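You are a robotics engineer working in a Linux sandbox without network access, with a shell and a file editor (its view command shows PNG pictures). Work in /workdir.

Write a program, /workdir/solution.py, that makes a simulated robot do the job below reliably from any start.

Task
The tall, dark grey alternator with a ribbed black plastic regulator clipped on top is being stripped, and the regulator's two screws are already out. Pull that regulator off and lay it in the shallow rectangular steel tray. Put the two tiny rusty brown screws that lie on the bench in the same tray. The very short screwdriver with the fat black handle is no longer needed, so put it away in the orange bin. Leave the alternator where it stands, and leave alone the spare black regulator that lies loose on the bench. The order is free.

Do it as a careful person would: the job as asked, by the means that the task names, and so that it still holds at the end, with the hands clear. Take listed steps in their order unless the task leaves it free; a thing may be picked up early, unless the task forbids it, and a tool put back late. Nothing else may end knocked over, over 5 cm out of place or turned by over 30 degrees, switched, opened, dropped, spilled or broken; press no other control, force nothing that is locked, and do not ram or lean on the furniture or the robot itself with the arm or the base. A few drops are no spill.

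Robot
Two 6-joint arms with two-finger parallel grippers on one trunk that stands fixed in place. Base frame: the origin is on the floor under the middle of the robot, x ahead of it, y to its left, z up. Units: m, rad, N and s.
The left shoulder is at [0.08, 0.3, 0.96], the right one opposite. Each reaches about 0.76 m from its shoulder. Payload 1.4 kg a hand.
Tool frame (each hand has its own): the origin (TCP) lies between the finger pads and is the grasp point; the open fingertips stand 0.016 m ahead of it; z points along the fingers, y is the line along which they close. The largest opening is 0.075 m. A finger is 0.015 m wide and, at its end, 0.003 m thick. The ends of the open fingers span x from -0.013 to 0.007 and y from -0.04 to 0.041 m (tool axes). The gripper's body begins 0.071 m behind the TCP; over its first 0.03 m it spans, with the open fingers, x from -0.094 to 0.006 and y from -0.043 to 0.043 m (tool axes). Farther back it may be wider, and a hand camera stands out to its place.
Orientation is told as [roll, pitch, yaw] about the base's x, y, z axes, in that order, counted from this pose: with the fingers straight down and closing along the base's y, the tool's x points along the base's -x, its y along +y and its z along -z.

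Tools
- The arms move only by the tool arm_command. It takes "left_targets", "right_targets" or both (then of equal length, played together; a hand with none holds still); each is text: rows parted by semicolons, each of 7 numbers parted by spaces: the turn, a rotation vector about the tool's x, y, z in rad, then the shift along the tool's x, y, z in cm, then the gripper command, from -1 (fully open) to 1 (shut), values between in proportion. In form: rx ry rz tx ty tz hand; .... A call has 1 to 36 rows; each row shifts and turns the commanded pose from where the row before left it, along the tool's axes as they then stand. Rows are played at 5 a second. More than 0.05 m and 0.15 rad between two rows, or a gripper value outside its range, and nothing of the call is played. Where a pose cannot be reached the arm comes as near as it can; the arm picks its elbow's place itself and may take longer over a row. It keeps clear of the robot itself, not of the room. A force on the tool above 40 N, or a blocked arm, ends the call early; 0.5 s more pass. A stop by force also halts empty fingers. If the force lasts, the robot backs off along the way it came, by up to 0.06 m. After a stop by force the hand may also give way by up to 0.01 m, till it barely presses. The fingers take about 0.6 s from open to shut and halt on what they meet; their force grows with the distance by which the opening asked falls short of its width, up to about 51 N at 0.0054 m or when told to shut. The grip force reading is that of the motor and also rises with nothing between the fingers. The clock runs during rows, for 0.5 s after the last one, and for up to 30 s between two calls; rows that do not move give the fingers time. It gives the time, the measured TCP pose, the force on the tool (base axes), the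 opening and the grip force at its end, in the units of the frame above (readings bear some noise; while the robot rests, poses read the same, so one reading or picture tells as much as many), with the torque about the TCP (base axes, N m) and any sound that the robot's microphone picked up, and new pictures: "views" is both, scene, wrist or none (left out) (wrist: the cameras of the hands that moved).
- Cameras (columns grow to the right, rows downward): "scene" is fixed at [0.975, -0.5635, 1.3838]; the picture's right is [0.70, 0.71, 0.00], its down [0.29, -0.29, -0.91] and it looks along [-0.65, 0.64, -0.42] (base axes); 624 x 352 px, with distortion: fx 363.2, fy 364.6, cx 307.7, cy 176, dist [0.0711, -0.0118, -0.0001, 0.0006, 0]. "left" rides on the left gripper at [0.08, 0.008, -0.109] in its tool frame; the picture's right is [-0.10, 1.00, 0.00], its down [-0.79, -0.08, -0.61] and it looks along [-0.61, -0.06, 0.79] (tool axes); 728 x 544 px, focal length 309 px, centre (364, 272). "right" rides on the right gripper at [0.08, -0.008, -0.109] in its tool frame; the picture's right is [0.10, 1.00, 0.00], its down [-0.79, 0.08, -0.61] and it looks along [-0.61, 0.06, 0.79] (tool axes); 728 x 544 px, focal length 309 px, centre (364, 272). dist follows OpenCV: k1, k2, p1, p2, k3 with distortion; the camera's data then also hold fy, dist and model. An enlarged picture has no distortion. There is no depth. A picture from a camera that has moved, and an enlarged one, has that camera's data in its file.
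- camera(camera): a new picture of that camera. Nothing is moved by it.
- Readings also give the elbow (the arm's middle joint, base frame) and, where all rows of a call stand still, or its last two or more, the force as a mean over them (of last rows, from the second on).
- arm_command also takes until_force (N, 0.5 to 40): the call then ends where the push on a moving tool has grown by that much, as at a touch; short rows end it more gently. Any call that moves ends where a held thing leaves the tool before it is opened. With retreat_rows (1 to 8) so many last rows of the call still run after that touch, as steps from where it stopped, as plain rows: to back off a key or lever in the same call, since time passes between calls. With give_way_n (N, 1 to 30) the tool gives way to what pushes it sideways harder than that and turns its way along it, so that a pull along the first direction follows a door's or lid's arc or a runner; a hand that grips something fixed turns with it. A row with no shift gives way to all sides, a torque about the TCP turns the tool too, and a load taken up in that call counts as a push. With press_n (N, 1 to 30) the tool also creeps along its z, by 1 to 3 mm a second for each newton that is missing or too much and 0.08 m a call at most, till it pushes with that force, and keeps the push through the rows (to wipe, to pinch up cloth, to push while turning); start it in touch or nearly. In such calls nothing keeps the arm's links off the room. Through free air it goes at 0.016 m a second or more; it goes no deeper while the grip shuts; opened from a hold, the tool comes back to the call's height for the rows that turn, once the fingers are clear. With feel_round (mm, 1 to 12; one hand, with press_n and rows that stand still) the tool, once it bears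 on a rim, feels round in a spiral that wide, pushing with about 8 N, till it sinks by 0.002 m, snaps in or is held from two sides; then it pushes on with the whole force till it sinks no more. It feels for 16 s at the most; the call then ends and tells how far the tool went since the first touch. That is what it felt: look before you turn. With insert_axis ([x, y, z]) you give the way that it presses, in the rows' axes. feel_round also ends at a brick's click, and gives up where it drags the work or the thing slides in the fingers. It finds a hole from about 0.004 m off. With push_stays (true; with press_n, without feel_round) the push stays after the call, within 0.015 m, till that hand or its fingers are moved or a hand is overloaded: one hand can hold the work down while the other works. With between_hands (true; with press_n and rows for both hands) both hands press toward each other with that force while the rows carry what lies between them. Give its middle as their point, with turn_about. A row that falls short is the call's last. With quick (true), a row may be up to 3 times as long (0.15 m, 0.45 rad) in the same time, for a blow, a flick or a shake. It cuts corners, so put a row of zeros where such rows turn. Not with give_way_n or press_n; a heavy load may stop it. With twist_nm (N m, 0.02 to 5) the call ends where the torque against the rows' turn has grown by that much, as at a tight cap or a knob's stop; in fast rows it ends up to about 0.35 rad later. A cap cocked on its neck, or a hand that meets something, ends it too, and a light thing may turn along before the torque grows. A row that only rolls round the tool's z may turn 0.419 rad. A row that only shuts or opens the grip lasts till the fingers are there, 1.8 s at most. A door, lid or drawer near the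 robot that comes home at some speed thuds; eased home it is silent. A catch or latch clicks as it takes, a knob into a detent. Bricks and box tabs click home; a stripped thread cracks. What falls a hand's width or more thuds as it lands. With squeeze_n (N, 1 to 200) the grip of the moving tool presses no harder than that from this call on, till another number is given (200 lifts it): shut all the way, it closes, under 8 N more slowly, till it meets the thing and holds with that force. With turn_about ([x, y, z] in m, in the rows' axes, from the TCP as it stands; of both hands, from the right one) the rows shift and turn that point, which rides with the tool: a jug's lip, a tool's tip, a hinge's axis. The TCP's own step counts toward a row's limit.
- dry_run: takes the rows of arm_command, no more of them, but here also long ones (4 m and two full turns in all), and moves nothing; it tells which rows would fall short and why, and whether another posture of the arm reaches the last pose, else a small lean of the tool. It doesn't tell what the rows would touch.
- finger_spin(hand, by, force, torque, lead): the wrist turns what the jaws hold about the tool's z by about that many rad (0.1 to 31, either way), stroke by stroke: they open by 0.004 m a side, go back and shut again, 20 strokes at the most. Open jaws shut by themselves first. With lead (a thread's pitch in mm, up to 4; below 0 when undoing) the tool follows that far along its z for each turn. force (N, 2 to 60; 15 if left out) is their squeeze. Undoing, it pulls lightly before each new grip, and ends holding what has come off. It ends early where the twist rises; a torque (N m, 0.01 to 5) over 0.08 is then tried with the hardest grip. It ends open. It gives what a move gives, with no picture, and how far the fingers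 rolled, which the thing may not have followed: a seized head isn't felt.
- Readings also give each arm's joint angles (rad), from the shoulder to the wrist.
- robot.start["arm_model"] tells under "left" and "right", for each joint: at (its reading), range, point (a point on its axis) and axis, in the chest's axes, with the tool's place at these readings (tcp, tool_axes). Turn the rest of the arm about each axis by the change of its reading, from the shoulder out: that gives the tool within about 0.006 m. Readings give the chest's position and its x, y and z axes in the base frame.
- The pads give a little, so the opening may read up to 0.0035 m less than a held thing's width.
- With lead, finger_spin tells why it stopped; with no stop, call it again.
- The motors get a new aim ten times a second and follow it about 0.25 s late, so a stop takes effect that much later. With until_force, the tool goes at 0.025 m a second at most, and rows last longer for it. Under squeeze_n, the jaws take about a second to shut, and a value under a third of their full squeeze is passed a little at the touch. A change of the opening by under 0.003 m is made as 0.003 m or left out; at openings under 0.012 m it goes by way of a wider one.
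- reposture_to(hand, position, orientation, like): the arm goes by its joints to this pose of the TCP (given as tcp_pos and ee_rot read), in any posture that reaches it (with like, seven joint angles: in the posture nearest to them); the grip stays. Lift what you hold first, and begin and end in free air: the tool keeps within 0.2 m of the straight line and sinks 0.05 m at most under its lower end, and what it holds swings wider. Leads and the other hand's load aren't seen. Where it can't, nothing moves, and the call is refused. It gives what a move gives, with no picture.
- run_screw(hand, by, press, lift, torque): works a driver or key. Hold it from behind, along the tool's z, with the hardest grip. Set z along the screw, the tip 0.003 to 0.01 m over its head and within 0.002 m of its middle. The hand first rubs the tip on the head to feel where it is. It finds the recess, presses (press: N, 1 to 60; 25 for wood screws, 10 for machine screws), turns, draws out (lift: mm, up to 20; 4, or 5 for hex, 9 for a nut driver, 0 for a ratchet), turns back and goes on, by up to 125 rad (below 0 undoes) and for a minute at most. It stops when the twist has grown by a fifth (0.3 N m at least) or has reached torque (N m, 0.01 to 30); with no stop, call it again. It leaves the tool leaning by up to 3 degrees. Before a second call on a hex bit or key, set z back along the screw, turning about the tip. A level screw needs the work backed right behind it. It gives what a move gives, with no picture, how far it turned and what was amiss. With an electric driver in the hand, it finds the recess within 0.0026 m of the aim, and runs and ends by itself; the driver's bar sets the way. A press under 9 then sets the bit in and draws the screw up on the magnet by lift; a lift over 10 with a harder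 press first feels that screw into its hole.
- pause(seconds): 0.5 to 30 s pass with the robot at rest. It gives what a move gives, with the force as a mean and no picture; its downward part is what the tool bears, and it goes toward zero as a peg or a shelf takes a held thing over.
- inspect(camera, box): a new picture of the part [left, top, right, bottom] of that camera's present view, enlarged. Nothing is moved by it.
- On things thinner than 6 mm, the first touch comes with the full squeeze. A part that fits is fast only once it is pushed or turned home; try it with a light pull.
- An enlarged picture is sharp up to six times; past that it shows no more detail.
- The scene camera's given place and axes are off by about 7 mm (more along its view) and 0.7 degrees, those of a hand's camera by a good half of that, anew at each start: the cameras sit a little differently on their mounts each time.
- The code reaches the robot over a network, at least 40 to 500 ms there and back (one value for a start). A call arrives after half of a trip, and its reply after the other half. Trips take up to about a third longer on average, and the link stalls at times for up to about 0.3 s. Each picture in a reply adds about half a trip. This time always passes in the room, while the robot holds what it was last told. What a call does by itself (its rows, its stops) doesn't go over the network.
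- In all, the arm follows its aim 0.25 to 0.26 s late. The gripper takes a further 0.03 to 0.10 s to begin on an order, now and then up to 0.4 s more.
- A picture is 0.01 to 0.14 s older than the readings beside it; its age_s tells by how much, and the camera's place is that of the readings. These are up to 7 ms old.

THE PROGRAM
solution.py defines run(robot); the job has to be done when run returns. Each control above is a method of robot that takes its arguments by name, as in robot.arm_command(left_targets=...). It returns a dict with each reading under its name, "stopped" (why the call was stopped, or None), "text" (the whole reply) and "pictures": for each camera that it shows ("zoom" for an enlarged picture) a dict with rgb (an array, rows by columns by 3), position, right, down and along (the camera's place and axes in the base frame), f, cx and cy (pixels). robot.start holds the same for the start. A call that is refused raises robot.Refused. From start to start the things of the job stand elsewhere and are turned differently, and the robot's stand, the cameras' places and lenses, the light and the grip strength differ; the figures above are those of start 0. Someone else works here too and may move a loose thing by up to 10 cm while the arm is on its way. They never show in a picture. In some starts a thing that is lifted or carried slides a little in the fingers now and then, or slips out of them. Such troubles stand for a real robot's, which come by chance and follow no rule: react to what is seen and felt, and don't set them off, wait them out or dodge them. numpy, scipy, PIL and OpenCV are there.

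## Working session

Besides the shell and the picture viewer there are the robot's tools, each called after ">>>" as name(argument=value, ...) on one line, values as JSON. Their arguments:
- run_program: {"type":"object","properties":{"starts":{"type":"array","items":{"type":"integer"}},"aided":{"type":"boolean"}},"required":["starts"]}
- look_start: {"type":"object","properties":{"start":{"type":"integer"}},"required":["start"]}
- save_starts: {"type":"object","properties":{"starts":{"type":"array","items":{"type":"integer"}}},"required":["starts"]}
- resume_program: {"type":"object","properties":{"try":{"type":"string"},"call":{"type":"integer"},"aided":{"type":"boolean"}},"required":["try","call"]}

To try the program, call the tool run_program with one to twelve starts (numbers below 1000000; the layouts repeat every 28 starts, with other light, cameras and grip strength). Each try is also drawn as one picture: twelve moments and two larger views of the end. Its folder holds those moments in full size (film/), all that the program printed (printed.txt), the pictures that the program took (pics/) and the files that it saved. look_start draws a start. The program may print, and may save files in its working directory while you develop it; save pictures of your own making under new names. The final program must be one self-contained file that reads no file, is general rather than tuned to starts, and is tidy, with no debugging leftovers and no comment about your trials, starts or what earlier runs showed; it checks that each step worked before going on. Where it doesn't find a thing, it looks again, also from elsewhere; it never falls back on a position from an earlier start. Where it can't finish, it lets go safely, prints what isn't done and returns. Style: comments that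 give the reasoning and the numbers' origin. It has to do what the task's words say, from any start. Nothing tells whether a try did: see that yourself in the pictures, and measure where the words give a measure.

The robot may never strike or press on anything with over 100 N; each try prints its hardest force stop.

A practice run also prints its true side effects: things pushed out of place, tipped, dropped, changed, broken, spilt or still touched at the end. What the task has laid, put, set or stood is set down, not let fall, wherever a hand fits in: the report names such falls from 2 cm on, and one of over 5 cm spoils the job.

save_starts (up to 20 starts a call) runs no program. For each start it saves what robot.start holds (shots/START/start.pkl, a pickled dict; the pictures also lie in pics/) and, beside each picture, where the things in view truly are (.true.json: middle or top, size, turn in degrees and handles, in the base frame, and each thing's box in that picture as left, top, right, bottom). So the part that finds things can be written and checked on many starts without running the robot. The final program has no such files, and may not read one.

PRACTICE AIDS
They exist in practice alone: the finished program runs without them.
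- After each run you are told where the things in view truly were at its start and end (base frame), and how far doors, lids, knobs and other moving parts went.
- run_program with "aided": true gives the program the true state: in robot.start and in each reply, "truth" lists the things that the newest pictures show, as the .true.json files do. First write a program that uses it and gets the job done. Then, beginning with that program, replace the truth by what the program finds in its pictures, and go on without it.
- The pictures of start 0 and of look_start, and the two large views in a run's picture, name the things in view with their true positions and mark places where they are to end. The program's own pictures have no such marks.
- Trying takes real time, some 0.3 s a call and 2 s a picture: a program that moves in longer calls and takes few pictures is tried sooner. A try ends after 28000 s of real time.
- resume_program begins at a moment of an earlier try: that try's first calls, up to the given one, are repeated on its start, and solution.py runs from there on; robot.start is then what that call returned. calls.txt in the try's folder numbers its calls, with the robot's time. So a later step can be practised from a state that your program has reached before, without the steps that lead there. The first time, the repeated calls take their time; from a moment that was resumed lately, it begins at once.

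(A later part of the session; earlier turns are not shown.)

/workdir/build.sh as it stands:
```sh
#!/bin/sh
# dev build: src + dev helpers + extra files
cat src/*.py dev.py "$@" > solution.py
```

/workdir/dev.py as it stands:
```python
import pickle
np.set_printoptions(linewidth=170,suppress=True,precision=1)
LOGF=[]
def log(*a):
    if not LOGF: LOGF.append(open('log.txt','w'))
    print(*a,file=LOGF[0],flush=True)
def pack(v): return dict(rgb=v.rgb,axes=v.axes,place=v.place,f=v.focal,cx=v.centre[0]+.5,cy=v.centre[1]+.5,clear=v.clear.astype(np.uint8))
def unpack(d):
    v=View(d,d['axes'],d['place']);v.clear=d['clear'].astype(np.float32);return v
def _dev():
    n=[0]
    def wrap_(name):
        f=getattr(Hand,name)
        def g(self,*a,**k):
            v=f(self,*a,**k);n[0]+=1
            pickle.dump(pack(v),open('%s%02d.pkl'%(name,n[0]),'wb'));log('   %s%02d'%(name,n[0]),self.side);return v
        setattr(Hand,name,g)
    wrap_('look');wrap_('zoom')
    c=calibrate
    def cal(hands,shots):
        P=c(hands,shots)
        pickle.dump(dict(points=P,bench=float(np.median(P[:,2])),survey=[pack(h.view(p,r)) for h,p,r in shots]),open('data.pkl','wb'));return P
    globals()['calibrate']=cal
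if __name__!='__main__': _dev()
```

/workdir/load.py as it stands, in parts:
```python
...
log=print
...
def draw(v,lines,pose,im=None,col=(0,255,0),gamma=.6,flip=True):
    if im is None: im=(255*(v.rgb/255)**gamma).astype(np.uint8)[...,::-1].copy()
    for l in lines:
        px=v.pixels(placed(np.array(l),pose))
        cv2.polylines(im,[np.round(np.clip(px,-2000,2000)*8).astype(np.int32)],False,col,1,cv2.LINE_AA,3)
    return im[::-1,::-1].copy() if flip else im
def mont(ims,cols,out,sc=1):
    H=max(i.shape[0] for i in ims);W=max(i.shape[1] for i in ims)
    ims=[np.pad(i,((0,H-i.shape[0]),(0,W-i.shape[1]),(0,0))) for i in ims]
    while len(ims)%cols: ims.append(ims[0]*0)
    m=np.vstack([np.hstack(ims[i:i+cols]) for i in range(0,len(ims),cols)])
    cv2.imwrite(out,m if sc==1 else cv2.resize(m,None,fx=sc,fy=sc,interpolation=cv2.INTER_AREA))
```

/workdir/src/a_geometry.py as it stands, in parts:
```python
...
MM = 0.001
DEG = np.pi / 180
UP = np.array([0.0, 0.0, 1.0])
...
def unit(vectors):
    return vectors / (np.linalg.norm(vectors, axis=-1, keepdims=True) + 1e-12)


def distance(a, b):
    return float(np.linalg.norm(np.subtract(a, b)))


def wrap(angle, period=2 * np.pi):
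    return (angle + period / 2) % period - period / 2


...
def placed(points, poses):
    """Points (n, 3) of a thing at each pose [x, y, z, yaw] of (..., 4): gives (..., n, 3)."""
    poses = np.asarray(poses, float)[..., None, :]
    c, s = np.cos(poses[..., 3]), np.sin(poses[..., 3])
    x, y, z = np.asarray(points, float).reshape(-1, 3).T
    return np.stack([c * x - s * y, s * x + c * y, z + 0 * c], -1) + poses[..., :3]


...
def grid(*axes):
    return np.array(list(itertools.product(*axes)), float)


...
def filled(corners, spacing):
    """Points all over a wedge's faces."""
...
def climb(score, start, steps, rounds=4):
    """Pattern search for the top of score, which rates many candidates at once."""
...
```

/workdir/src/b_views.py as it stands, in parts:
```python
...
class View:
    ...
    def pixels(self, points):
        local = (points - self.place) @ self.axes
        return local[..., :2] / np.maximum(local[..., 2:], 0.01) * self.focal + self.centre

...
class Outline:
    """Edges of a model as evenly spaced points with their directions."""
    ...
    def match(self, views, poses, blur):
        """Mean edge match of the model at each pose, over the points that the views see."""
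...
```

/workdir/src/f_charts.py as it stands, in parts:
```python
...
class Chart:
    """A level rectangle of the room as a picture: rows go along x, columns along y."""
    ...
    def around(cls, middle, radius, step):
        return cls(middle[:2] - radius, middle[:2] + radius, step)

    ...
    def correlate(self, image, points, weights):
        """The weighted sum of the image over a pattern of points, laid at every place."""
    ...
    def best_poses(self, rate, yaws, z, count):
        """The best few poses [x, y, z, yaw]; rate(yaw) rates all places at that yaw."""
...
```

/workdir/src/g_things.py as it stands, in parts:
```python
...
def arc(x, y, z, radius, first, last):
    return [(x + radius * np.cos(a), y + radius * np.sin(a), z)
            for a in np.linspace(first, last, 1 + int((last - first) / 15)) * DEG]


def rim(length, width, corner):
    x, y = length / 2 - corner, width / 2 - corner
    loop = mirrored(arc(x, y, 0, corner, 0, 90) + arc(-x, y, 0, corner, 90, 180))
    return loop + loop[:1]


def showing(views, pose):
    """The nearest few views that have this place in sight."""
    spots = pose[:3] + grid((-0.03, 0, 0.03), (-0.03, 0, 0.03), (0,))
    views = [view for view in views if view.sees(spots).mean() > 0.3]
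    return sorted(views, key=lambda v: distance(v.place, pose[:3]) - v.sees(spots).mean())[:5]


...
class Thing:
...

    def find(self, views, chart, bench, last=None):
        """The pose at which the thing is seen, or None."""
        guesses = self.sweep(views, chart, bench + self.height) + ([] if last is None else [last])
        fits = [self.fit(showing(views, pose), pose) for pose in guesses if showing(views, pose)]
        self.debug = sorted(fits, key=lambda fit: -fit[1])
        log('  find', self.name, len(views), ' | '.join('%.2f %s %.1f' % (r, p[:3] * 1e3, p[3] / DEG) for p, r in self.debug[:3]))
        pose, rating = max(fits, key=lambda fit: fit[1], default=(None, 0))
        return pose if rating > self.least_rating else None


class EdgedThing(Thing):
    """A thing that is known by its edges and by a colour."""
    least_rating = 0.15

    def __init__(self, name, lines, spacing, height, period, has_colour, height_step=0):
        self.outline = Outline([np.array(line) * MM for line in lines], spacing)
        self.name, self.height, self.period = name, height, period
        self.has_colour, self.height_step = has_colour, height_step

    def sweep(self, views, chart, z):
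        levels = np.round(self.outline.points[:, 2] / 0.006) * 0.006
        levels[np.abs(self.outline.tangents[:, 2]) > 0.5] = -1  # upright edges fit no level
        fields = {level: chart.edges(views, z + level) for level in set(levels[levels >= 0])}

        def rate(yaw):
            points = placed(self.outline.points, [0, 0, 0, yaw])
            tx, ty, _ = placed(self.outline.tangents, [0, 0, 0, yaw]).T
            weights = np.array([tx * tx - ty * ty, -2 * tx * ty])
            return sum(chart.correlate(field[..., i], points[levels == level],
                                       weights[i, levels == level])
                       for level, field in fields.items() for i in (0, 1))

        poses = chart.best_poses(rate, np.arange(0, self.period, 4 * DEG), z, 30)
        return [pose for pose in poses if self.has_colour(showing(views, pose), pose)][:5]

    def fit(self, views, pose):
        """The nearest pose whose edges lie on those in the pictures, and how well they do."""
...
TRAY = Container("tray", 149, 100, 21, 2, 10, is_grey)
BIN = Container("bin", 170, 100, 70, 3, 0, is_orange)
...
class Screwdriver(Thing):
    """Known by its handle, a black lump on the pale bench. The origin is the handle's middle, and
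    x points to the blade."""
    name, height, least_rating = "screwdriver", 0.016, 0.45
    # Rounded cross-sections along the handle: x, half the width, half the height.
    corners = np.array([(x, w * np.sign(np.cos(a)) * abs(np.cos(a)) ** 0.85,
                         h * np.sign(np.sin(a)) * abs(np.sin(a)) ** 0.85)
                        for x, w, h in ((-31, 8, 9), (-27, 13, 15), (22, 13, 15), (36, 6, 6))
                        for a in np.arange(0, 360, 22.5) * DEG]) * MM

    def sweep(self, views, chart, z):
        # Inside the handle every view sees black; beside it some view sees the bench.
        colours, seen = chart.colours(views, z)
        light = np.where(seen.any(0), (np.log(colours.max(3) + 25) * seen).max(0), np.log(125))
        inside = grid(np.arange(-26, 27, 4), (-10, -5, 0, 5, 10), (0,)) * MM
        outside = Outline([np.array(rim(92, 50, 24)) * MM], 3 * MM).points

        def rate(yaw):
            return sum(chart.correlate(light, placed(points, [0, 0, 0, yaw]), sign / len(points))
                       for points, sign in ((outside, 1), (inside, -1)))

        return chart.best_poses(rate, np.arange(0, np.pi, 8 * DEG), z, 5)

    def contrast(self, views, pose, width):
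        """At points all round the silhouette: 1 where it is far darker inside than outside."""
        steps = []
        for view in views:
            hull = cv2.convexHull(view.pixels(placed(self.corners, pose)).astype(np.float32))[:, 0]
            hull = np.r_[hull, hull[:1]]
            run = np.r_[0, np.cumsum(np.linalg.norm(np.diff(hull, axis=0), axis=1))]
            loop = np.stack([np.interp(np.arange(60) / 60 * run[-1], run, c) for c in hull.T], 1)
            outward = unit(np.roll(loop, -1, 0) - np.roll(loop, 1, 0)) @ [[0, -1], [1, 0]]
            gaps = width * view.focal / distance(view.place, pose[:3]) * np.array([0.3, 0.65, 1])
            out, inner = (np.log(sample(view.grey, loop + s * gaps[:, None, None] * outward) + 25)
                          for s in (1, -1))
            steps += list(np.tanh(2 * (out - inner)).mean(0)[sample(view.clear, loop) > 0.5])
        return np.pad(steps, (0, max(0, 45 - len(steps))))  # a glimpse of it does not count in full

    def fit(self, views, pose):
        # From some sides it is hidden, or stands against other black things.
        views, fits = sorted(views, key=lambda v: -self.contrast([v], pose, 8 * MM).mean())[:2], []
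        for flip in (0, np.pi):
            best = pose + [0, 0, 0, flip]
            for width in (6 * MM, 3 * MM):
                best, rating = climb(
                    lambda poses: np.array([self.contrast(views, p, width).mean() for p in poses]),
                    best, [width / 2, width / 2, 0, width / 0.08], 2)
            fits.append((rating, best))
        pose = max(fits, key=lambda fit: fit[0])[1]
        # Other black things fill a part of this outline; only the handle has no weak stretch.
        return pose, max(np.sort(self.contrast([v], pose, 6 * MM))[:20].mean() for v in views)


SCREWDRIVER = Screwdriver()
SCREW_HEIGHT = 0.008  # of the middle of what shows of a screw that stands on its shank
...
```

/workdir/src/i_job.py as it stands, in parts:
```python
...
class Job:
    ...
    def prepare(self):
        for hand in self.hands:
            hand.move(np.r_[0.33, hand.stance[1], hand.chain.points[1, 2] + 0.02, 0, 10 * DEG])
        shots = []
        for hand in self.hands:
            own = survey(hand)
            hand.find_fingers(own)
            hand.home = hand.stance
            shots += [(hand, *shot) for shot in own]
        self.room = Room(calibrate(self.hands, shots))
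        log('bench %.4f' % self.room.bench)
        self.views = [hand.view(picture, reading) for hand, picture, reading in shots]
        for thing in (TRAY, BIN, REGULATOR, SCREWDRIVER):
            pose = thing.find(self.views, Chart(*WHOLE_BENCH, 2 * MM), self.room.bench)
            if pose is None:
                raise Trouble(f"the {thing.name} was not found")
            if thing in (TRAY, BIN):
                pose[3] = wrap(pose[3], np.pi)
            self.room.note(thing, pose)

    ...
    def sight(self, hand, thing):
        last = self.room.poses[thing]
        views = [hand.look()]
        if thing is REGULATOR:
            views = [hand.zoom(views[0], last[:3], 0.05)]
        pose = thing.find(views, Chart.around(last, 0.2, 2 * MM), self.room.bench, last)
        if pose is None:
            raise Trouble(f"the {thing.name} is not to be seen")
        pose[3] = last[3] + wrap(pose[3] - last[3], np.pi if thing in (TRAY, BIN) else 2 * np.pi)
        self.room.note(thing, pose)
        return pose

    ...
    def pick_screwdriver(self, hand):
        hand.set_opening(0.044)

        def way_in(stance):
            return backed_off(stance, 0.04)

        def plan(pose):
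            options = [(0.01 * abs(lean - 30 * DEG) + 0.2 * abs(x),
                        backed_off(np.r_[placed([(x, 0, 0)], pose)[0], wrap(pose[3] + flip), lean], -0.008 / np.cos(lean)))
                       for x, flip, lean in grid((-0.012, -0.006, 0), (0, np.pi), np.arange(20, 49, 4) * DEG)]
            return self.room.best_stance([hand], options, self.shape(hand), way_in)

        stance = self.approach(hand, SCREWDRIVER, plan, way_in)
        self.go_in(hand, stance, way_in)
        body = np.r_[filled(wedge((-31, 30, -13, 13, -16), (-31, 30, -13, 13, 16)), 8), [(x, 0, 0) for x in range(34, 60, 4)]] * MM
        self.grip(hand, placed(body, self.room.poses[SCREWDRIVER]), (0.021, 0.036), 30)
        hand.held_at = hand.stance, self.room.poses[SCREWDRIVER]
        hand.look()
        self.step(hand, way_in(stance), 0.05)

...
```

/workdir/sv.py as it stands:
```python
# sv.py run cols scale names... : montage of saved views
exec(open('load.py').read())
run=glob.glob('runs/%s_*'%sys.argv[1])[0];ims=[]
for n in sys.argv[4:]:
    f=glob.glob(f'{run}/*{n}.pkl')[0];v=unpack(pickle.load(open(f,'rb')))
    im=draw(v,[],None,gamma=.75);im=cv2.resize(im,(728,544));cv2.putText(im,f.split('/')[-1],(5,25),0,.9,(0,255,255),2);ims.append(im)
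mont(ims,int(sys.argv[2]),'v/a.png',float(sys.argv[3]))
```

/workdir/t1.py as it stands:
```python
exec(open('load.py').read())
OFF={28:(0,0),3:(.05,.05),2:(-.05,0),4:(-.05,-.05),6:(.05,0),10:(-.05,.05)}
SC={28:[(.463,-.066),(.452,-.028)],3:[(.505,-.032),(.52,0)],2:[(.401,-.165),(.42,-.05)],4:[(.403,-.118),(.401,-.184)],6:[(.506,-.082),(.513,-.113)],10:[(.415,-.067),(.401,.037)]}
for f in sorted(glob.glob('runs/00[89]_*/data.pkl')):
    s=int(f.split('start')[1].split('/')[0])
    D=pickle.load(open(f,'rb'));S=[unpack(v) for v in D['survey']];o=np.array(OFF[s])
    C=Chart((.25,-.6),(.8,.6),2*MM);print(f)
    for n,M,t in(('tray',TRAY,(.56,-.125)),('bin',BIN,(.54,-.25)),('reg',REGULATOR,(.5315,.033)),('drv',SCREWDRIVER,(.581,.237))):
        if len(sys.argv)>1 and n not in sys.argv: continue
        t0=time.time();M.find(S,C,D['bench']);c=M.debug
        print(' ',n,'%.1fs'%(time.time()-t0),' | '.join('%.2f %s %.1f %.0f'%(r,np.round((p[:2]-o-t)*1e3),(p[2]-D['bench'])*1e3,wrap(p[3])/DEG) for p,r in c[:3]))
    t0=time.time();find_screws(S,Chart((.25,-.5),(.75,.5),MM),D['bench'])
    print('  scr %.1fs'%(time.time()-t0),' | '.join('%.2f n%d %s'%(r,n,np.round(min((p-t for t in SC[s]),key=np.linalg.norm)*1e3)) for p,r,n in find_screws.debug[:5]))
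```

View /workdir/v/a.png

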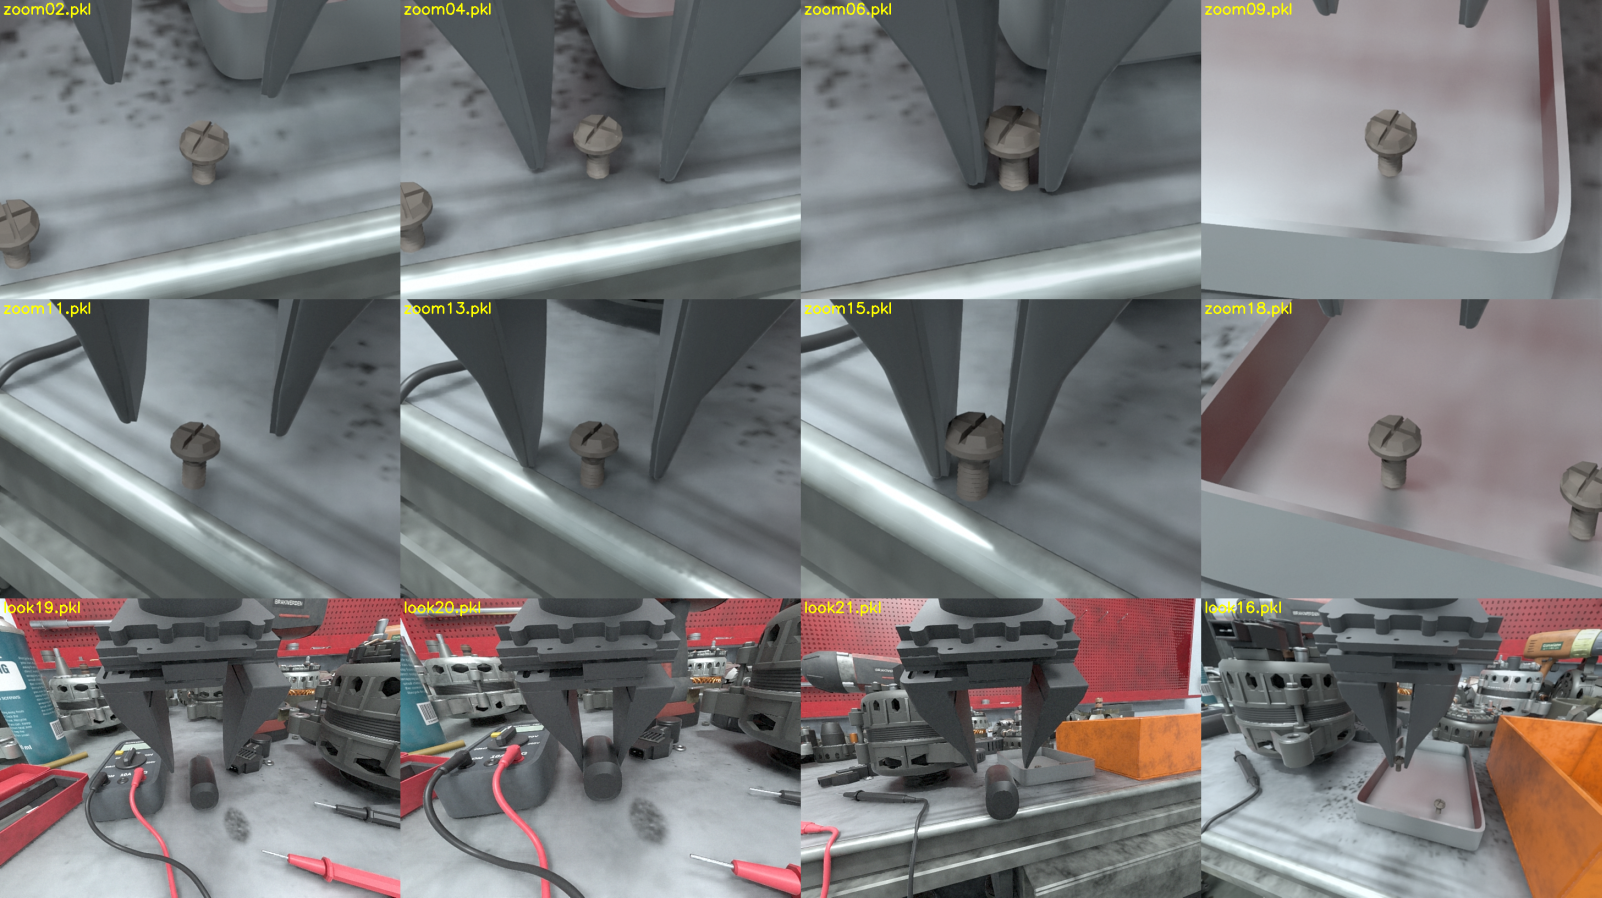

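```bash
cd /workdir && cat > t4.py <<'EOF'
exec(open('load.py').read())
run='runs/011_start28';B=.8758
def L(n): return unpack(pickle.load(open(glob.glob(f'{run}/*{n}.pkl')[0],'rb')))
lines=[np.array(l)*MM for l in [arc(0,0,7.8,5,100,260),arc(0,0,9.2,5,0,360),[(0,2.3,0),(0,2.3,4)],[(0,-2.3,0),(0,-2.3,4)],arc(0,0,0,2.3,90,270)]]
O=Outline(lines,.4*MM);ims=[]
for n,g in (('02',(.4618,-.0644)),('04',(.4576,-.0634)),('06',(.459,-.0634)),('09',(.5152,-.1404)),('11',(.4526,-.0246)),('13',(.4508,-.0252)),('15',(.4508,-.0252)),('18',(.508,-.1077))):
    v=L(n);p=np.r_[g,B+.008];d=unit(p-v.place);yaw=np.arctan2(d[1],d[0]);side=unit(np.cross(d,UP));up=np.cross(side,d)
    M=np.c_[[d,side,up],np.zeros(3)]
    T=grid(np.arange(-12,12.1,1.5),np.arange(-3,3.1,.3),np.arange(-3,3.1,.3))*MM
    p0=np.r_[g,B,yaw]
    best=T[O.match([v],p0+T@M,2).argmax()]
    best,r=climb(lambda t:O.match([v],p0+t@M,1.5),best,[1*MM,.2*MM,.2*MM])
    pose=p0+best@M
    print(n,'%.2f'%r,pose[:3]*1e3,'elev %.0f'%(np.arcsin(-d[2])/DEG),'head in cam',(pose[:3]+[0,0,.009]-v.place)@v.axes*1e3)
    px=v.pixels(pose[:3]+[0,0,.006]).astype(int);im=draw(v,lines,pose,flip=False)
    ims.append(cv2.resize(im[px[1]-90:px[1]+90,px[0]-90:px[0]+90][::-1,::-1],(360,360)))
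    c=v.rgb[px[1]-8:px[1]+8,px[0]-8:px[0]+8].reshape(-1,3).mean(0);print('   col',c,np.median(v.rgb[px[1]-80:px[1]+80,px[0]-80:px[0]+80].reshape(-1,3),0))
mont(ims,4,'v/a.png')
EOF
python3 t4.py
```

```text
02 0.30 [462.1 -64.1 878. ] elev 49 head in cam [ -0.3 -29.1 161.9]
   col [91.9 88.4 83. ] [92. 94. 95.]
04 0.36 [466.8 -65.4 872.5] elev 43 head in cam [  2.7  -9.9 145. ]
   col [87.5 84.4 80.1] [65. 67. 68.]
06 0.35 [463.  -67.2 874.8] elev 43 head in cam [  1.6  -9.2 141.4]
   col [82.3 78.9 75. ] [49. 54. 56.]
09 0.42 [ 512.1 -140.3  880.2] elev 51 head in cam [  3.5 -39.6 159.7]
   col [92.  86.9 81.5] [140.5 137.  143. ]
11 0.37 [451.8 -25.2 878.1] elev 37 head in cam [  3.7 -20.7 158.3]
   col [69.9 68.2 65.2] [ 94. 103. 108.]
13 0.24 [454.2 -22.5 875.7] elev 32 head in cam [  1.5  -9.3 141.9]
   col [74.1 72.2 69.2] [62. 65. 67.]
15 0.23 [452.5 -20.1 875.8] elev 32 head in cam [  2.3  -9.  141.3]
   col [78.9 76.9 73.7] [44. 47. 47.]
18 0.10 [ 504.4 -105.5  881. ] elev 44 head in cam [  5.9 -43.  141.8]
   col [118.2 109.7 112.3] [115. 109. 112.]
```

View /workdir/v/a.png

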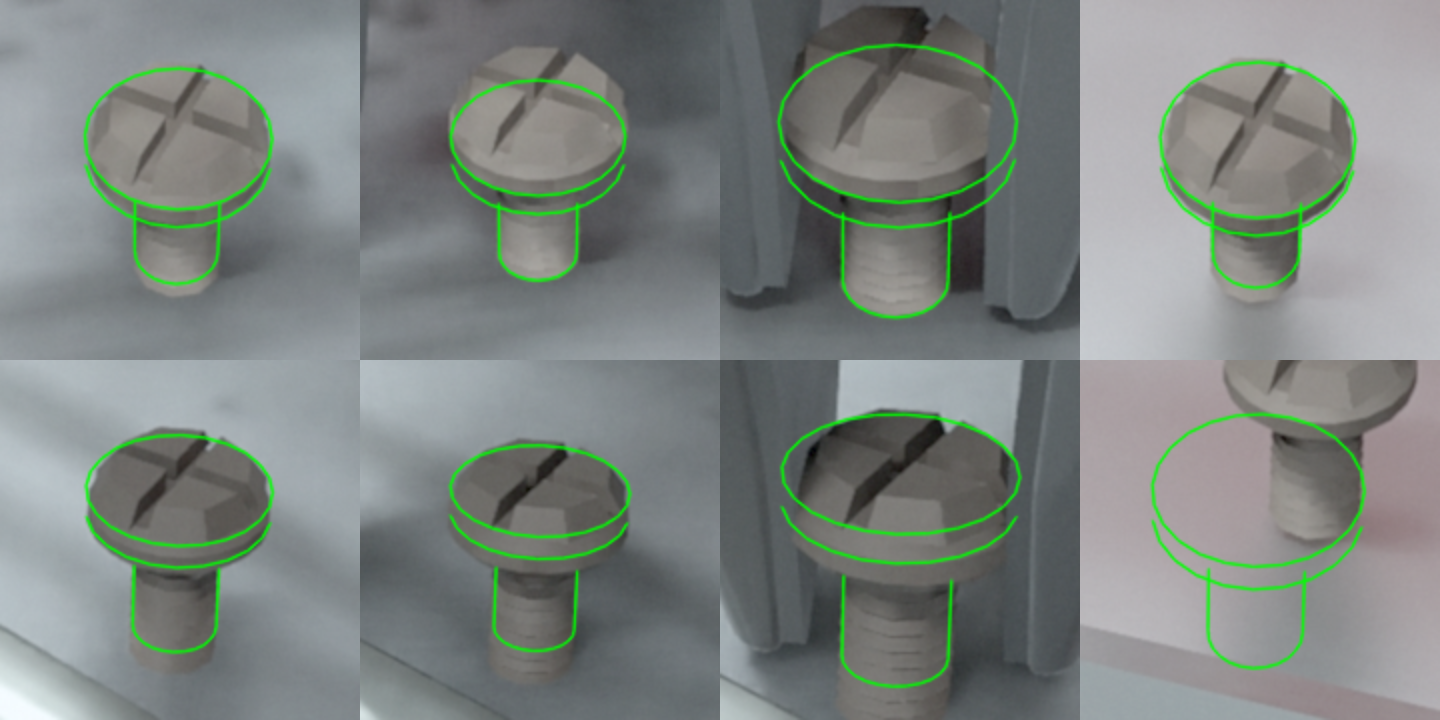

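```bash
cd /workdir && python3 - <<'EOF'
import re
s=open('src/g_things.py').read()
old=s[s.index('    def find(self, views, chart, bench, last=None):'):s.index('class EdgedThing')]
new='''    def find(self, views, chart, bench, last=None):
        """The pose at which the thing is seen, or None. Where it was last, less proof will do."""
        guesses = self.sweep(views, chart, bench + self.height) + ([] if last is None else [last])
        fits = [self.fit(showing(views, pose), pose) for pose in guesses if showing(views, pose)]
        fits = [(pose, rating * (1.6 if last is not None and alike(pose, last, 0.012) else 1))
                for pose, rating in fits]
        self.debug = sorted(fits, key=lambda fit: -fit[1])
        log('  find', self.name, len(views), ' | '.join('%.2f %s %.1f' % (r, p[:3] * 1e3, p[3] / DEG) for p, r in self.debug[:3]))
        pose, rating = max(fits, key=lambda fit: fit[1], default=(None, 0))
        return pose if rating > self.least_rating else None


'''
s=s.replace(old,new)
s=s.replace('''def showing(views, pose):''','''def alike(pose, other, tolerance):
    """A turn counts by how far it moves a point 50 mm from the origin."""
    return max(distance(pose[:3], other[:3]), 0.05 * abs(wrap(pose[3] - other[3]))) < tolerance


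def showing(views, pose):''')
old=s[s.index('        # Inside the handle every view'):s.index('    def contrast(self')]
new='''        # Inside the handle most views see black; beside it some view sees the bench.
        colours, seen = chart.colours(views, z)
        light = np.ma.array(np.log(colours.max(3) + 25), mask=~seen)
        usual, lightest = (f(light, axis=0).filled(np.log(125)) for f in (np.ma.median, np.ma.max))
        inside = grid(np.arange(-26, 27, 4), (-10, -5, 0, 5, 10), (0,)) * MM
        outside = Outline([np.array(rim(92, 50, 24)) * MM], 3 * MM).points

        def rate(yaw):
            return sum(chart.correlate(image, placed(points, [0, 0, 0, yaw]), sign / len(points))
                       for image, points, sign in ((lightest, outside, 1), (usual, inside, -1)))

        poses = chart.best_poses(rate, np.arange(0, np.pi, 8 * DEG), z, 6)
        return [pose + [0, 0, 0, flip] for pose in poses for flip in (0, np.pi)]

'''
s=s.replace(old,new)
old=s[s.index('        views, fits = sorted(views, key=lambda v: -self.contrast'):s.index('SCREWDRIVER = Screwdriver()')]
new='''        views = sorted(views, key=lambda v: -self.contrast([v], pose, 8 * MM).mean())[:2]
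        for width in (6 * MM, 3 * MM):
            pose, match = climb(
                lambda poses: np.array([self.contrast(views, p, width).mean() for p in poses]),
                pose, [width / 2, width / 2, 0, width / 0.08], 2)
        # Other black things fill a part of this outline; only the handle has no weak stretch.
        weakest = max(np.sort(self.contrast([v], pose, 6 * MM))[:20].mean() for v in views)
        return pose, min(match, weakest + 0.1)


'''
s=s.replace(old,new)
s=s.replace('def sweep(self, views, chart, z):\n        # Inside','def sweep(self, views, chart, z):\n        # Inside')
open('src/g_things.py','w').write(s)
EOF
sed -i "s#runs/00\[89\]_\*/data.pkl#runs/*/data.pkl#" t1.py; python3 t1.py drv 2>&1 | grep -v "find\|screws"; cat > t5.py <<'EOF'
exec(open('load.py').read())
def L(run,n): return unpack(pickle.load(open(glob.glob(f'runs/{run}_*/*{n}.pkl')[0],'rb')))
for n,p in (('19',(.5845,.2413,.8918,0)),('21',(.464,-.04,.8918,-.16))):
    p=np.array(p);SCREWDRIVER.find([L('011',n)],Chart.around(p,.2,2*MM),.8758,p)
EOF
python3 t5.py
```

```text
runs/008_start28/data.pkl
  drv 1.8s 0.77 [2. 3.] 16.0 -1 | 0.75 [-1.  3.] 16.0 179 | 0.17 [-209. -143.] 16.0 -93
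  scr 2.2s 0.89 n12 [2. 3.] | 0.87 n12 [0. 3.] | 0.38 n3 [  45. -318.] | 0.35 n2 [  88. -329.] | 0.28 n2 [-123.  235.]
runs/008_start3/data.pkl
  drv 1.8s 0.23 [-213.  -86.] 16.0 -87 | 0.14 [-207. -132.] 16.0 80 | 0.13 [-209.  -47.] 16.0 -81
  scr 2.2s 0.88 n11 [-2. -1.] | 0.87 n12 [-2. -1.] | 0.36 n3 [-82. 391.] | 0.32 n3 [  92. -313.] | 0.28 n3 [-77. 424.]
runs/009_start10/data.pkl
  drv 1.9s 0.33 [ 39. -64.] 16.0 125 | 0.13 [ -1. 170.] 16.0 152 | 0.12 [-184. -163.] 16.0 -81
  scr 2.3s 0.89 n8 [1. 3.] | 0.45 n8 [-2.  3.] | 0.36 n3 [  73. -271.] | 0.25 n3 [  79. -320.] | 0.25 n3 [188. 253.]
runs/009_start2/data.pkl
  drv 1.8s 0.79 [-7. -5.] 16.0 0 | 0.72 [-10.  -5.] 16.0 -180 | 0.26 [ 30. -73.] 16.0 118
  scr 2.1s 0.89 n9 [-5. -5.] | 0.77 n5 [-4. -3.] | 0.37 n3 [  58. -225.] | 0.35 n3 [  98. -233.] | 0.33 n5 [163. 283.]
runs/009_start4/data.pkl
  drv 1.7s 0.71 [-3.  0.] 16.0 -2 | 0.65 [-6.  0.] 16.0 178 | 0.20 [ -3. 163.] 16.0 -53
  scr 2.2s 0.90 n9 [-1.  2.] | 0.70 n5 [-1.  2.] | 0.39 n3 [ 100. -261.] | 0.38 n3 [  48. -246.] | 0.32 n6 [182. 305.]
runs/009_start6/data.pkl
  drv 1.8s 0.27 [-212.  -58.] 16.0 92 | 0.22 [-208.  -65.] 16.0 -72 | 0.14 [-208.  -84.] 16.0 -76
  scr 2.1s 0.87 n11 [-1. -1.] | 0.57 n11 [-5.  0.] | 0.28 n4 [-175.  288.] | 0.24 n1 [-95. 545.] | 0.23 n3 [  40. -271.]
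runs/011_start28/data.pkl
  drv 1.7s 0.25 [ -42. -419.] 16.0 179 | 0.20 [ -39. -423.] 16.0 0 | 0.17 [-197. -163.] 16.0 -89
  scr 2.2s 0.89 n12 [2. 4.] | 0.88 n12 [1. 3.] | 0.34 n2 [  90. -330.] | 0.28 n2 [-123.  239.] | 0.26 n3 [  42. -317.]
  find screwdriver 1 1.09 [582.5 242.1 891.8] 359.2 | 1.09 [582.2 242.  891.8] -1.1 | 0.67 [578.  242.1 891.8] 179.2
  find screwdriver 1 0.76 [461.  -36.2 891.8] -7.0 | 0.21 [535.   26.8 891.8] 176.6 | 0.20 [457.3 -45.  891.8] 329.5
```

```bash
cd /workdir && python3 - <<'EOF'
s=open('src/g_things.py').read()
old=s[s.index('        # Inside the handle most views'):s.index('    def contrast(self')]
new='''        # Inside the handle all views see black, but for one that may have something in its way;
        # on each side of it some view sees the bench.
        colours, seen = chart.colours(views, z)
        light = np.sort(np.log(colours.max(3) + 25) * seen, axis=0)[::-1]
        lightest = np.where(seen.any(0), light[0], np.log(125))
        usual = np.where(seen.sum(0) > 2, light[1 % len(views)], lightest)
        inside = grid(np.arange(-26, 27, 4), (-10, -5, 0, 5, 10), (0,)) * MM
        sides = np.array_split(Outline([np.array(rim(92, 50, 24)) * MM], 3 * MM).points, 4)

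        def rate(yaw):
            within, *around = (chart.correlate(image, placed(points, [0, 0, 0, yaw]), 1 / len(points))
                               for image, points in [(usual, inside)] + [(lightest, s) for s in sides])
            return np.min(around, 0) - within

        poses = chart.best_poses(rate, np.arange(0, np.pi, 8 * DEG), z, 6)
        return [pose + [0, 0, 0, flip] for pose in poses for flip in (0, np.pi)]

'''
s=s.replace(old,new)
open('src/g_things.py','w').write(s)
EOF
python3 t1.py drv 2>&1 | grep -v "find\|scr"; python3 t5.py
cat > t6.py <<'EOF'
exec(open('load.py').read())
for f in sorted(glob.glob('runs/*/data.pkl')):
    D=pickle.load(open(f,'rb'));S=[unpack(v) for v in D['survey']]
    print(f,[np.round(p[:2]*1e3).astype(int).tolist() for p in SCREWDRIVER.sweep(S,Chart((.25,-.6),(.8,.6),2*MM),D['bench']+.016)[::2]])
EOF
python3 t6.py
```

```text
runs/008_start28/data.pkl
  drv 2.4s 0.76 [3. 4.] 16.0 0 | 0.74 [-1.  4.] 16.0 179 | 0.15 [  0. 154.] 16.0 62
runs/008_start3/data.pkl
  drv 2.3s 0.75 [-4. -2.] 16.0 0 | 0.72 [-8. -2.] 16.0 -180 | 0.30 [-99. 199.] 16.0 -26
runs/009_start10/data.pkl
  drv 2.2s 0.75 [1. 2.] 16.0 0 | 0.68 [-2.  2.] 16.0 -180 | 0.33 [ 39. -64.] 16.0 125
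runs/009_start2/data.pkl
  drv 2.3s 0.79 [-7. -5.] 16.0 0 | 0.72 [-10.  -5.] 16.0 -180 | 0.34 [ 30. -75.] 16.0 126
runs/009_start4/data.pkl
  drv 2.2s 0.71 [-3.  0.] 16.0 -1 | 0.65 [-6.  0.] 16.0 178 | 0.31 [-190.  233.] 16.0 -88
runs/009_start6/data.pkl
  drv 2.3s 0.75 [-3.  1.] 16.0 0 | 0.74 [-6.  1.] 16.0 179 | 0.32 [ -31. -422.] 16.0 0
runs/011_start28/data.pkl
  drv 2.3s 0.76 [4. 4.] 16.0 0 | 0.73 [0. 4.] 16.0 -180 | 0.18 [  9. 156.] 16.0 -86
  find screwdriver 1 1.09 [582.5 242.1 891.8] 359.2 | 1.09 [582.2 242.  891.8] -1.1 | 0.67 [578.  242.1 891.8] 179.2
  find screwdriver 1 0.76 [461.  -36.2 891.8] -7.0 | 0.22 [529.   26.5 891.8] 106.0 | 0.15 [529.8  28.8 891.8] 291.4
runs/008_start28/data.pkl [[584, 242], [390, 204], [484, 440], [590, 398], [386, 546], [378, 466]]
runs/008_start3/data.pkl [[420, 236], [424, 212], [630, 284], [530, 484], [718, 186], [288, 162]]
runs/009_start10/data.pkl [[530, 454], [536, 290], [694, 54], [568, 224], [626, 192], [612, 194]]
runs/009_start2/data.pkl [[618, 134], [530, 232], [520, 398], [422, 430], [560, 172], [330, 454]]
runs/009_start4/data.pkl [[530, 188], [522, 348], [606, 100], [436, 378], [344, 424], [622, 88]]
runs/009_start6/data.pkl [[420, 200], [424, 174], [632, 238], [522, 440], [602, -182], [404, 90]]
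runs/011_start28/data.pkl [[584, 242], [390, 204], [582, 408], [486, 440], [590, 396], [386, 548]]
```

```bash
cd /workdir && python3 - <<'EOF'
s=open('src/g_things.py').read()
s=s.replace('''        poses = chart.best_poses(rate, np.arange(0, np.pi, 8 * DEG), z, 6)
        return [pose + [0, 0, 0, flip] for pose in poses for flip in (0, np.pi)]
''','''        return chart.best_poses(rate, np.arange(0, self.period, 8 * DEG), z, 10)
''')
s=s.replace('((-31, 8, 9), (-27, 13, 15), (22, 13, 15), (36, 6, 6))','((-33, 7, 8), (-25, 13, 15), (25, 13, 15), (33, 7, 8))')
s=s.replace('name, height, least_rating = "screwdriver", 0.016, 0.45','name, height, period, least_rating = "screwdriver", 0.016, np.pi, 0.45')
s=s.replace('''The origin is the handle's middle, and
    x points to the blade."""''','''The origin is the handle's middle, and
    x runs along it; the thin blade may be at either end."""''')
s=s.replace('''        fits = [(pose, rating * (1.6 if last is not None and alike(pose, last, 0.012) else 1))
                for pose, rating in fits]
''','''        ahead = 0 if last is None else last[3]
        for pose, _ in fits:
            pose[3] = ahead + wrap(pose[3] - ahead, self.period)
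        fits = [(pose, rating * (1.6 if last is not None and alike(pose, last, 0.012) else 1))
                for pose, rating in fits]
''')
open('src/g_things.py','w').write(s)
s=open('src/i_job.py').read()
s=s.replace('''            if thing in (TRAY, BIN):
                pose[3] = wrap(pose[3], np.pi)
''','').replace('''        pose[3] = last[3] + wrap(pose[3] - last[3], np.pi if thing in (TRAY, BIN) else 2 * np.pi)
''','')
s=s.replace("[(x, 0, 0) for x in range(34, 60, 4)]","[(x, 0, 0) for x in range(-59, 60, 4)]")
s=s.replace("for x, flip, lean in grid((-0.012, -0.006, 0), (0, np.pi)","for x, flip, lean in grid((-0.012, -0.006, 0, 0.006, 0.012), (0, np.pi)")
open('src/i_job.py','w').write(s)
EOF
python3 t1.py drv 2>&1 | grep -v "find\|scr"; python3 t5.py; ./build.sh
```

```text
runs/008_start28/data.pkl
  drv 2.1s 0.75 [1. 4.] 16.0 0 | 0.20 [  8. 154.] 16.0 -85 | 0.15 [-170. -502.] 16.0 -90
runs/008_start3/data.pkl
  drv 2.0s 0.74 [-6. -2.] 16.0 0 | 0.31 [-98. 199.] 16.0 -30 | 0.29 [-207.  -65.] 16.0 84
runs/009_start10/data.pkl
  drv 2.3s 0.71 [-0.  2.] 16.0 1 | 0.33 [ 39. -63.] 16.0 -59 | 0.29 [-4. 50.] 16.0 -12
runs/009_start2/data.pkl
  drv 2.1s 0.76 [-8. -5.] 16.0 0 | 0.25 [ 30. -75.] 16.0 -63 | 0.11 [-211.  213.] 16.0 -1
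runs/009_start4/data.pkl
  drv 2.0s 0.69 [-4.  0.] 16.0 -1 | 0.25 [-190.  230.] 16.0 -89 | 0.12 [  95. -608.] 16.0 79
runs/009_start6/data.pkl
  drv 2.0s 0.76 [-5.  1.] 16.0 -1 | 0.32 [ -33. -422.] 16.0 0 | 0.21 [-212.  -71.] 16.0 -86
runs/011_start28/data.pkl
  drv 1.9s 0.75 [2. 4.] 16.0 0 | 0.20 [  9. 155.] 16.0 -85 | 0.13 [-70. 199.] 16.0 -12
  find screwdriver 1 1.10 [580.8 242.  891.8] -1.1 | 1.09 [580.3 242.1 891.8] -0.8 | 0.55 [581.5 289.3 891.8] -7.0
  find screwdriver 1 0.79 [458.  -36.2 891.8] -8.1 | 0.18 [528.3  28.8 891.8] -75.0 | 0.06 [382.8 -65.5 891.8] -90.4
```

>>> run_program(starts=[28])

```text
start 28: the program ran to its end; ended at 255 s after 162 calls; force stops 0; side effects: none; picture: runs/012_start28/film.png
truly, at the start (base frame, m): worn regulator middle [0.548, 0.036, 1.022], turned -78.0 degrees; regulator screw middle [0.463, -0.066, 0.886], turned -129.0 degrees; steel parts tray middle [0.56, -0.125, 0.891], turned 0.0 degrees; regulator screw middle [0.452, -0.028, 0.886], turned 103.0 degrees; stubby screwdriver middle [0.595, 0.237, 0.896], turned -90.0 degrees; orange parts bin middle [0.54, -0.25, 0.915], turned 0.0 degrees; red test lead middle [0.451, 0.185, 0.831]; red tool tin middle [0.521, 0.413, 0.892], turned -19.0 degrees; red test probe middle [0.484, 0.151, 0.885], turned -22.0 degrees; black test lead middle [0.451, 0.154, 0.806]; multimeter dial middle [0.603, 0.312, 0.915], turned to 0.0 degrees (shut -100.0, open 100.0); digital multimeter middle [0.612, 0.313, 0.901], turned -86.0 degrees; red tin lid middle [0.541, 0.469, 0.892], turned to 180.0 degrees (shut 0.0, open 180.0); black test probe middle [0.519, 0.089, 0.885], turned -26.0 degrees; cross-peen hammer middle [0.51, -0.535, 0.894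], turned -102.0 degrees; spare regulator middle [0.637, 0.166, 0.894], turned -138.0 degrees
truly, at the end (base frame, m): worn regulator middle [0.577, -0.124, 0.898], turned -90.0 degrees; steel parts tray top [0.56, -0.125, 0.883], turned 0.0 degrees; regulator screw middle [0.514, -0.142, 0.89], turned -111.0 degrees; steel parts tray middle [0.56, -0.125, 0.891], turned 0.0 degrees; regulator screw middle [0.511, -0.109, 0.89], turned 79.0 degrees; stubby screwdriver middle [0.528, -0.246, 0.899], turned -89.0 degrees; orange parts bin middle [0.54, -0.25, 0.915], turned 0.0 degrees; red test probe middle [0.484, 0.151, 0.885], turned -22.0 degrees; cross-peen hammer middle [0.51, -0.535, 0.894], turned -102.0 degrees; red tool tin middle [0.521, 0.413, 0.892], turned -19.0 degrees; red test lead middle [0.451, 0.185, 0.831]; multimeter dial middle [0.603, 0.312, 0.915], turned to 0.0 degrees (shut -100.0, open 100.0); red tin lid middle [0.541, 0.469, 0.892], turned to 180.0 degrees (shut 0.0, open 180.0); digital multimeter middle [0.612, 0.313, 0.901], turned -86.0 degrees; black test lead middle [0.451, 0.154, 0.806]; black test probe middle [0.519, 0.089, 0.885], turned -26.0 degrees
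truly, parts that move: multimeter dial turns from -100 (shut) to 100 (open) degrees: 0 at the start, 0 to 0 on the way, 0 at the end; red tin lid turns from 0 (shut) to 180 (open) degrees: 180 at the start, 180 to 180 on the way, 180 at the end; small bench drawer slides from 0 (shut) to 320 (open) mm: 0 at the start, 0 to 0 on the way, 0 at the end; wrench socket turns from 0 (shut) to 360 (open) degrees: 0 at the start, 0 to 0 on the way, 0 at the end; yellow hold button slides from 0 (shut) to 2 (open) mm: -0 at the start, -0 to -0 on the way, -0 at the end; wrench trigger slides from 0 (shut) to 7 (open) mm: -0 at the start, -0 to -0 on the way, -0 at the end; wrench direction switch slides from -3 (shut) to 3 (open) mm: -3 at the start, -3 to -3 on the way, -3 at the end; battery release button slides from 0 (shut) to 2 (open) mm: -0 at the start, -0 to -0 on the way, -0 at the end
```

```bash
cd /workdir; cp solution.py v/sol_012.py; sed -n '/== screwdriver/,$p' runs/012_start28/log.txt | grep -v creep | cut -c1-170; ls runs/012_start28/*.pkl | tail -12
```

```text
== screwdriver
   step right [ 349.4 -299.1 1069.4   -0.2   22.1] [ 3.  -0.7 -4.4] 20.6 [-0.3  0.8 -2.7]
  stance left [586.3 239.7 884.5  -1.1  28. ] room 12.0
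   step left [567.5 240.  919.8  -1.1  28. ] [-6.   3.2  0.3] 44.0 [-8.   1.1 -1.3]
   look19 left
  find screwdriver 1 1.07 [580.5 240.5 892.5] -1.9 | 1.07 [580.5 240.5 892.5] -2.1 | 0.46 [581.  289.8 892.5] -2.1
   step left [566.  241.  919.8  -1.9  28. ] [-2.6  2.1  0.7] 44.0 [ 4.6 -1.3  2.5]
   step left [581.  240.5 891.5  -1.9  28. ] [-3.3  0.4  3.2] 44.0 [-5.   0.3 -0.9]
  grip 26.0 [-1.8  0.7  0.9]
   look20 left
   step left [566.  241.  919.8  -1.9  28. ] [ 2.5  1.6 -7.4] 26.0 [ 6.3 -0.5  0. ]
  options 12768
  stance left [472.  -44.  891.1   0.   38. ] room 11.3
  route 5397 3
   step left [466.9 127.3 915.4 -45.9  32.3] [ 0.4  5.  -6.8] 26.0 [ 5.3 -2.1  0.9]
   step left [435.6  25.  917.5 -45.3  36. ] [-1.9  3.9 -2.5] 26.0 [-4.9  4.4 -1.8]
   step left [450.5 -44.  918.7   0.   38. ] [-0.4  2.7  0.5] 26.0 [-2.6  4.  -1.2]
   step left [467.1 -44.  897.4   0.   38. ] [-5.1  0.4  0.4] 26.0 [-4.3  4.6 -1.1]
   step left [450.5 -44.  918.7   0.   38. ] [ 4.5 -1.  -5.9] 40.0 [ 5.2 -6.1  0.2]
   look21 left
  find screwdriver 1 0.68 [463.1 -43.4 892.5] 1.0 | 0.19 [ 619.1 -178.4  892.5] -26.4 | 0.17 [526.6  25.4 892.5] -78.3
   step left [450.5 -44.  938.7   0.   38. ] [ 2.   1.6 -9.2] 40.0 [ 0.5  0.6 -2.1]
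   step left [ 351.8  301.  1069.6   -0.1   22.2] [ 0.3 -0.1 -4.5] 40.0 [-0.1 -2.1 -2.2]
  stance right [468.9 -43.3 884.5   1.   36. ] room 12.0
   step right [445.4 -43.7 916.8   1.   36. ] [-1.5 -2.9 -0.2] 43.5 [-6.2 -6.  -2. ]
   look22 right
  find screwdriver 1 0.80 [467.6 -43.4 892.5] 2.0 | 0.28 [636.1 -11.4 892.5] 87.9 | 0.24 [636.8 -10.9 892.5] -80.8
   step right [449.9 -44.  916.8   2.   36. ] [-2.6 -0.5 -0.9] 43.5 [-5.7 -4.  -1.2]
   step right [468.7 -43.3 890.9   2.   36. ] [-2.2 -0.5 -0.2] 43.5 [-5.8 -4.4 -1.5]
  grip 26.5 [-4.  -2.2  0.8]
   look23 right
   step right [449.9 -44.  916.8   2.   36. ] [ 2.2 -0.2 -8.7] 26.5 [ 7.1  5.  -0.4]
  stance right [ 525.5 -247.   895.8    0.    16. ] room 6.7
  route 127 2
   step right [ 506.3 -194.1  981.1    0.6   21. ] [ 0.5  0.6 -1.2] 26.5 [-10.2  -2.3  -5.8]
   step right [ 525.5 -247.   979.8    0.    16. ] [0.9 0.7 1.3] 26.5 [-0.7  0.3 -0.7]
   look24 right
  find bin 1 0.72 [ 540.5 -247.5  946.5] -0.2 | 0.72 [ 540.5 -247.5  946.5] -0.2 | 0.35 [ 512.3 -247.5  946.5] -0.2
   step right [ 525.5 -247.4  903.8   -0.2   16. ] [ 0.1  0.7 -7.8] 26.5 [ 6.9  1.9 -0.1]
   step right [ 525.5 -247.4  979.8   -0.2   16. ] [-0.   0.5  0.8] 34.4 [-13.1  -2.   -5.9]
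   look25 right
== regulator
  stance right [ 543.6   38.1 1009.    11.2   50. ] room 12.0
  route 77 2
   step right [ 538.8  -37.9 1037.4   23.2   41.1] [-0.6 -1.1 -2.9] 58.4 [-1.6 -1.  -2.5]
   step right [ 543.6   38.1 1044.    11.2   50. ] [1.  0.  4.1] 58.4 [4.8 3.9 4.1]
   look26 right
   zoom27 right
  find regulator 1 0.51 [ 536.8   35.3 1020.7] 12.0 | 0.18 [ 625.8   21.5 1016. ] -7.8 | 0.11 [ 661.3  180.3 1017.8] 33.2
   step right [ 544.6   36.9 1018.7   12.    50. ] [ 1.3  1.7 -8.4] 58.4 [9.9 8.8 4.7]
   look28 right
   zoom29 right
  grip 40.7 [5.  4.3 2.9]
   step right [ 544.6   36.9 1014.7   12.    50. ] [-1.2 -0.1 -4.4] 40.7 [2.3 2.8 2.4]
   step right [ 544.6   36.9 1018.7   12.    50. ] [-1.6 -0.4 -8. ] 40.7 [-1.  -1.2 -0.1]
   step right [ 544.6   36.9 1022.7   12.    50. ] [-1.5 -0.2 -5.6] 40.7 [-9.4 -7.9 -7.1]
   step right [ 544.6   36.9 1026.7   12.    50. ] [-1.6 -0.2 -3.8] 40.7 [-4.8 -3.8 -4.3]
   step right [ 544.6   36.9 1030.7   12.    50. ] [-1.6 -0.3 -2. ] 40.7 [-4.7 -4.3 -4.7]
   step right [ 544.6   36.9 1034.7   12.    50. ] [-1.4 -0.4 -2.1] 40.7 [-5.3 -4.2 -4.7]
   step right [ 544.6   36.9 1038.7   12.    50. ] [-1.3 -0.4 -2.2] 40.7 [-11.1  -8.8  -7.1]
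   step right [ 544.6   36.9 1042.7   12.    50. ] [-1.8 -0.7 -2.5] 40.7 [-4.6 -4.2 -3.5]
   look30 right
   zoom31 right
   step right [ 544.6   36.9 1045.7   12.    50. ] [-1.8 -0.8 -1.6] 40.7 [-6.1 -5.3 -3.6]
  stance right [ 566.5 -121.5  898.2    0.    34.4] room 12.0
  route 1031 4
   step right [ 544.7  -44.2 1048.6    6.    42.1] [  0.    1.  -16.7] 40.7 [-1.2 -1.  -2.7]
   step right [ 547.1  -59.9 1037.5    4.8   40.6] [ -1.3   1.3 -10.5] 40.7 [5.6 5.  2.6]
   step right [ 548.3  -67.8 1032.     4.2   39.8] [-0.3  1.6 -8.5] 40.7 [6.  4.1 3. ]
   step right [ 566.5 -121.5  933.2    0.    34.4] [-2.7  1.  -1.4] 40.7 [6.2 3.2 2.8]
   look32 right
  find tray 1 0.61 [ 563.  -123.5  897.5] -0.2 | 0.61 [ 563.  -123.5  897.5] -0.2 | 0.35 [ 536.8 -123.2  897.5] -0.5
   step right [ 568.  -123.5  933.2   -0.2   34.4] [-3.7  1.1 -2. ] 40.7 [-7.6 -3.9 -2.6]
   step right [ 568.  -123.5  906.2   -0.2   34.4] [-1.4  1.4  2.3] 40.7 [0.5 1.  0.6]
   step right [ 568.  -123.5  933.2   -0.2   34.4] [ 0.3 -0.3 -9. ] 52.6 [-4.4 -1.3 -4.1]
   look33 right
   step left [ 351.8  301.  1069.6   -0.1   22.2] [ 0.6  0.2 -1.4] 40.0 [-1.2 -0.5 -1.2]
  route 36 2
   step right [ 507.3 -159.9  960.5   -0.3   31. ] [ 3.4  2.5 -5.1] 52.6 [6.7 3.  2. ]
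   step right [ 349.4 -299.1 1069.4   -0.2   22.1] [ 1.9 -0.4 -4.1] 52.6 [-0.8 -0.2 -3.3]
runs/012_start28/look33.pkl
runs/012_start28/zoom02.pkl
runs/012_start28/zoom04.pkl
runs/012_start28/zoom06.pkl
runs/012_start28/zoom09.pkl
runs/012_start28/zoom11.pkl
runs/012_start28/zoom13.pkl
runs/012_start28/zoom15.pkl
runs/012_start28/zoom18.pkl
runs/012_start28/zoom27.pkl
runs/012_start28/zoom29.pkl
runs/012_start28/zoom31.pkl
```

```bash
cd /workdir && python3 sv.py 012 3 0.7 23 24 25 27 29 31 30 32 33
```

```text
(no output)
```

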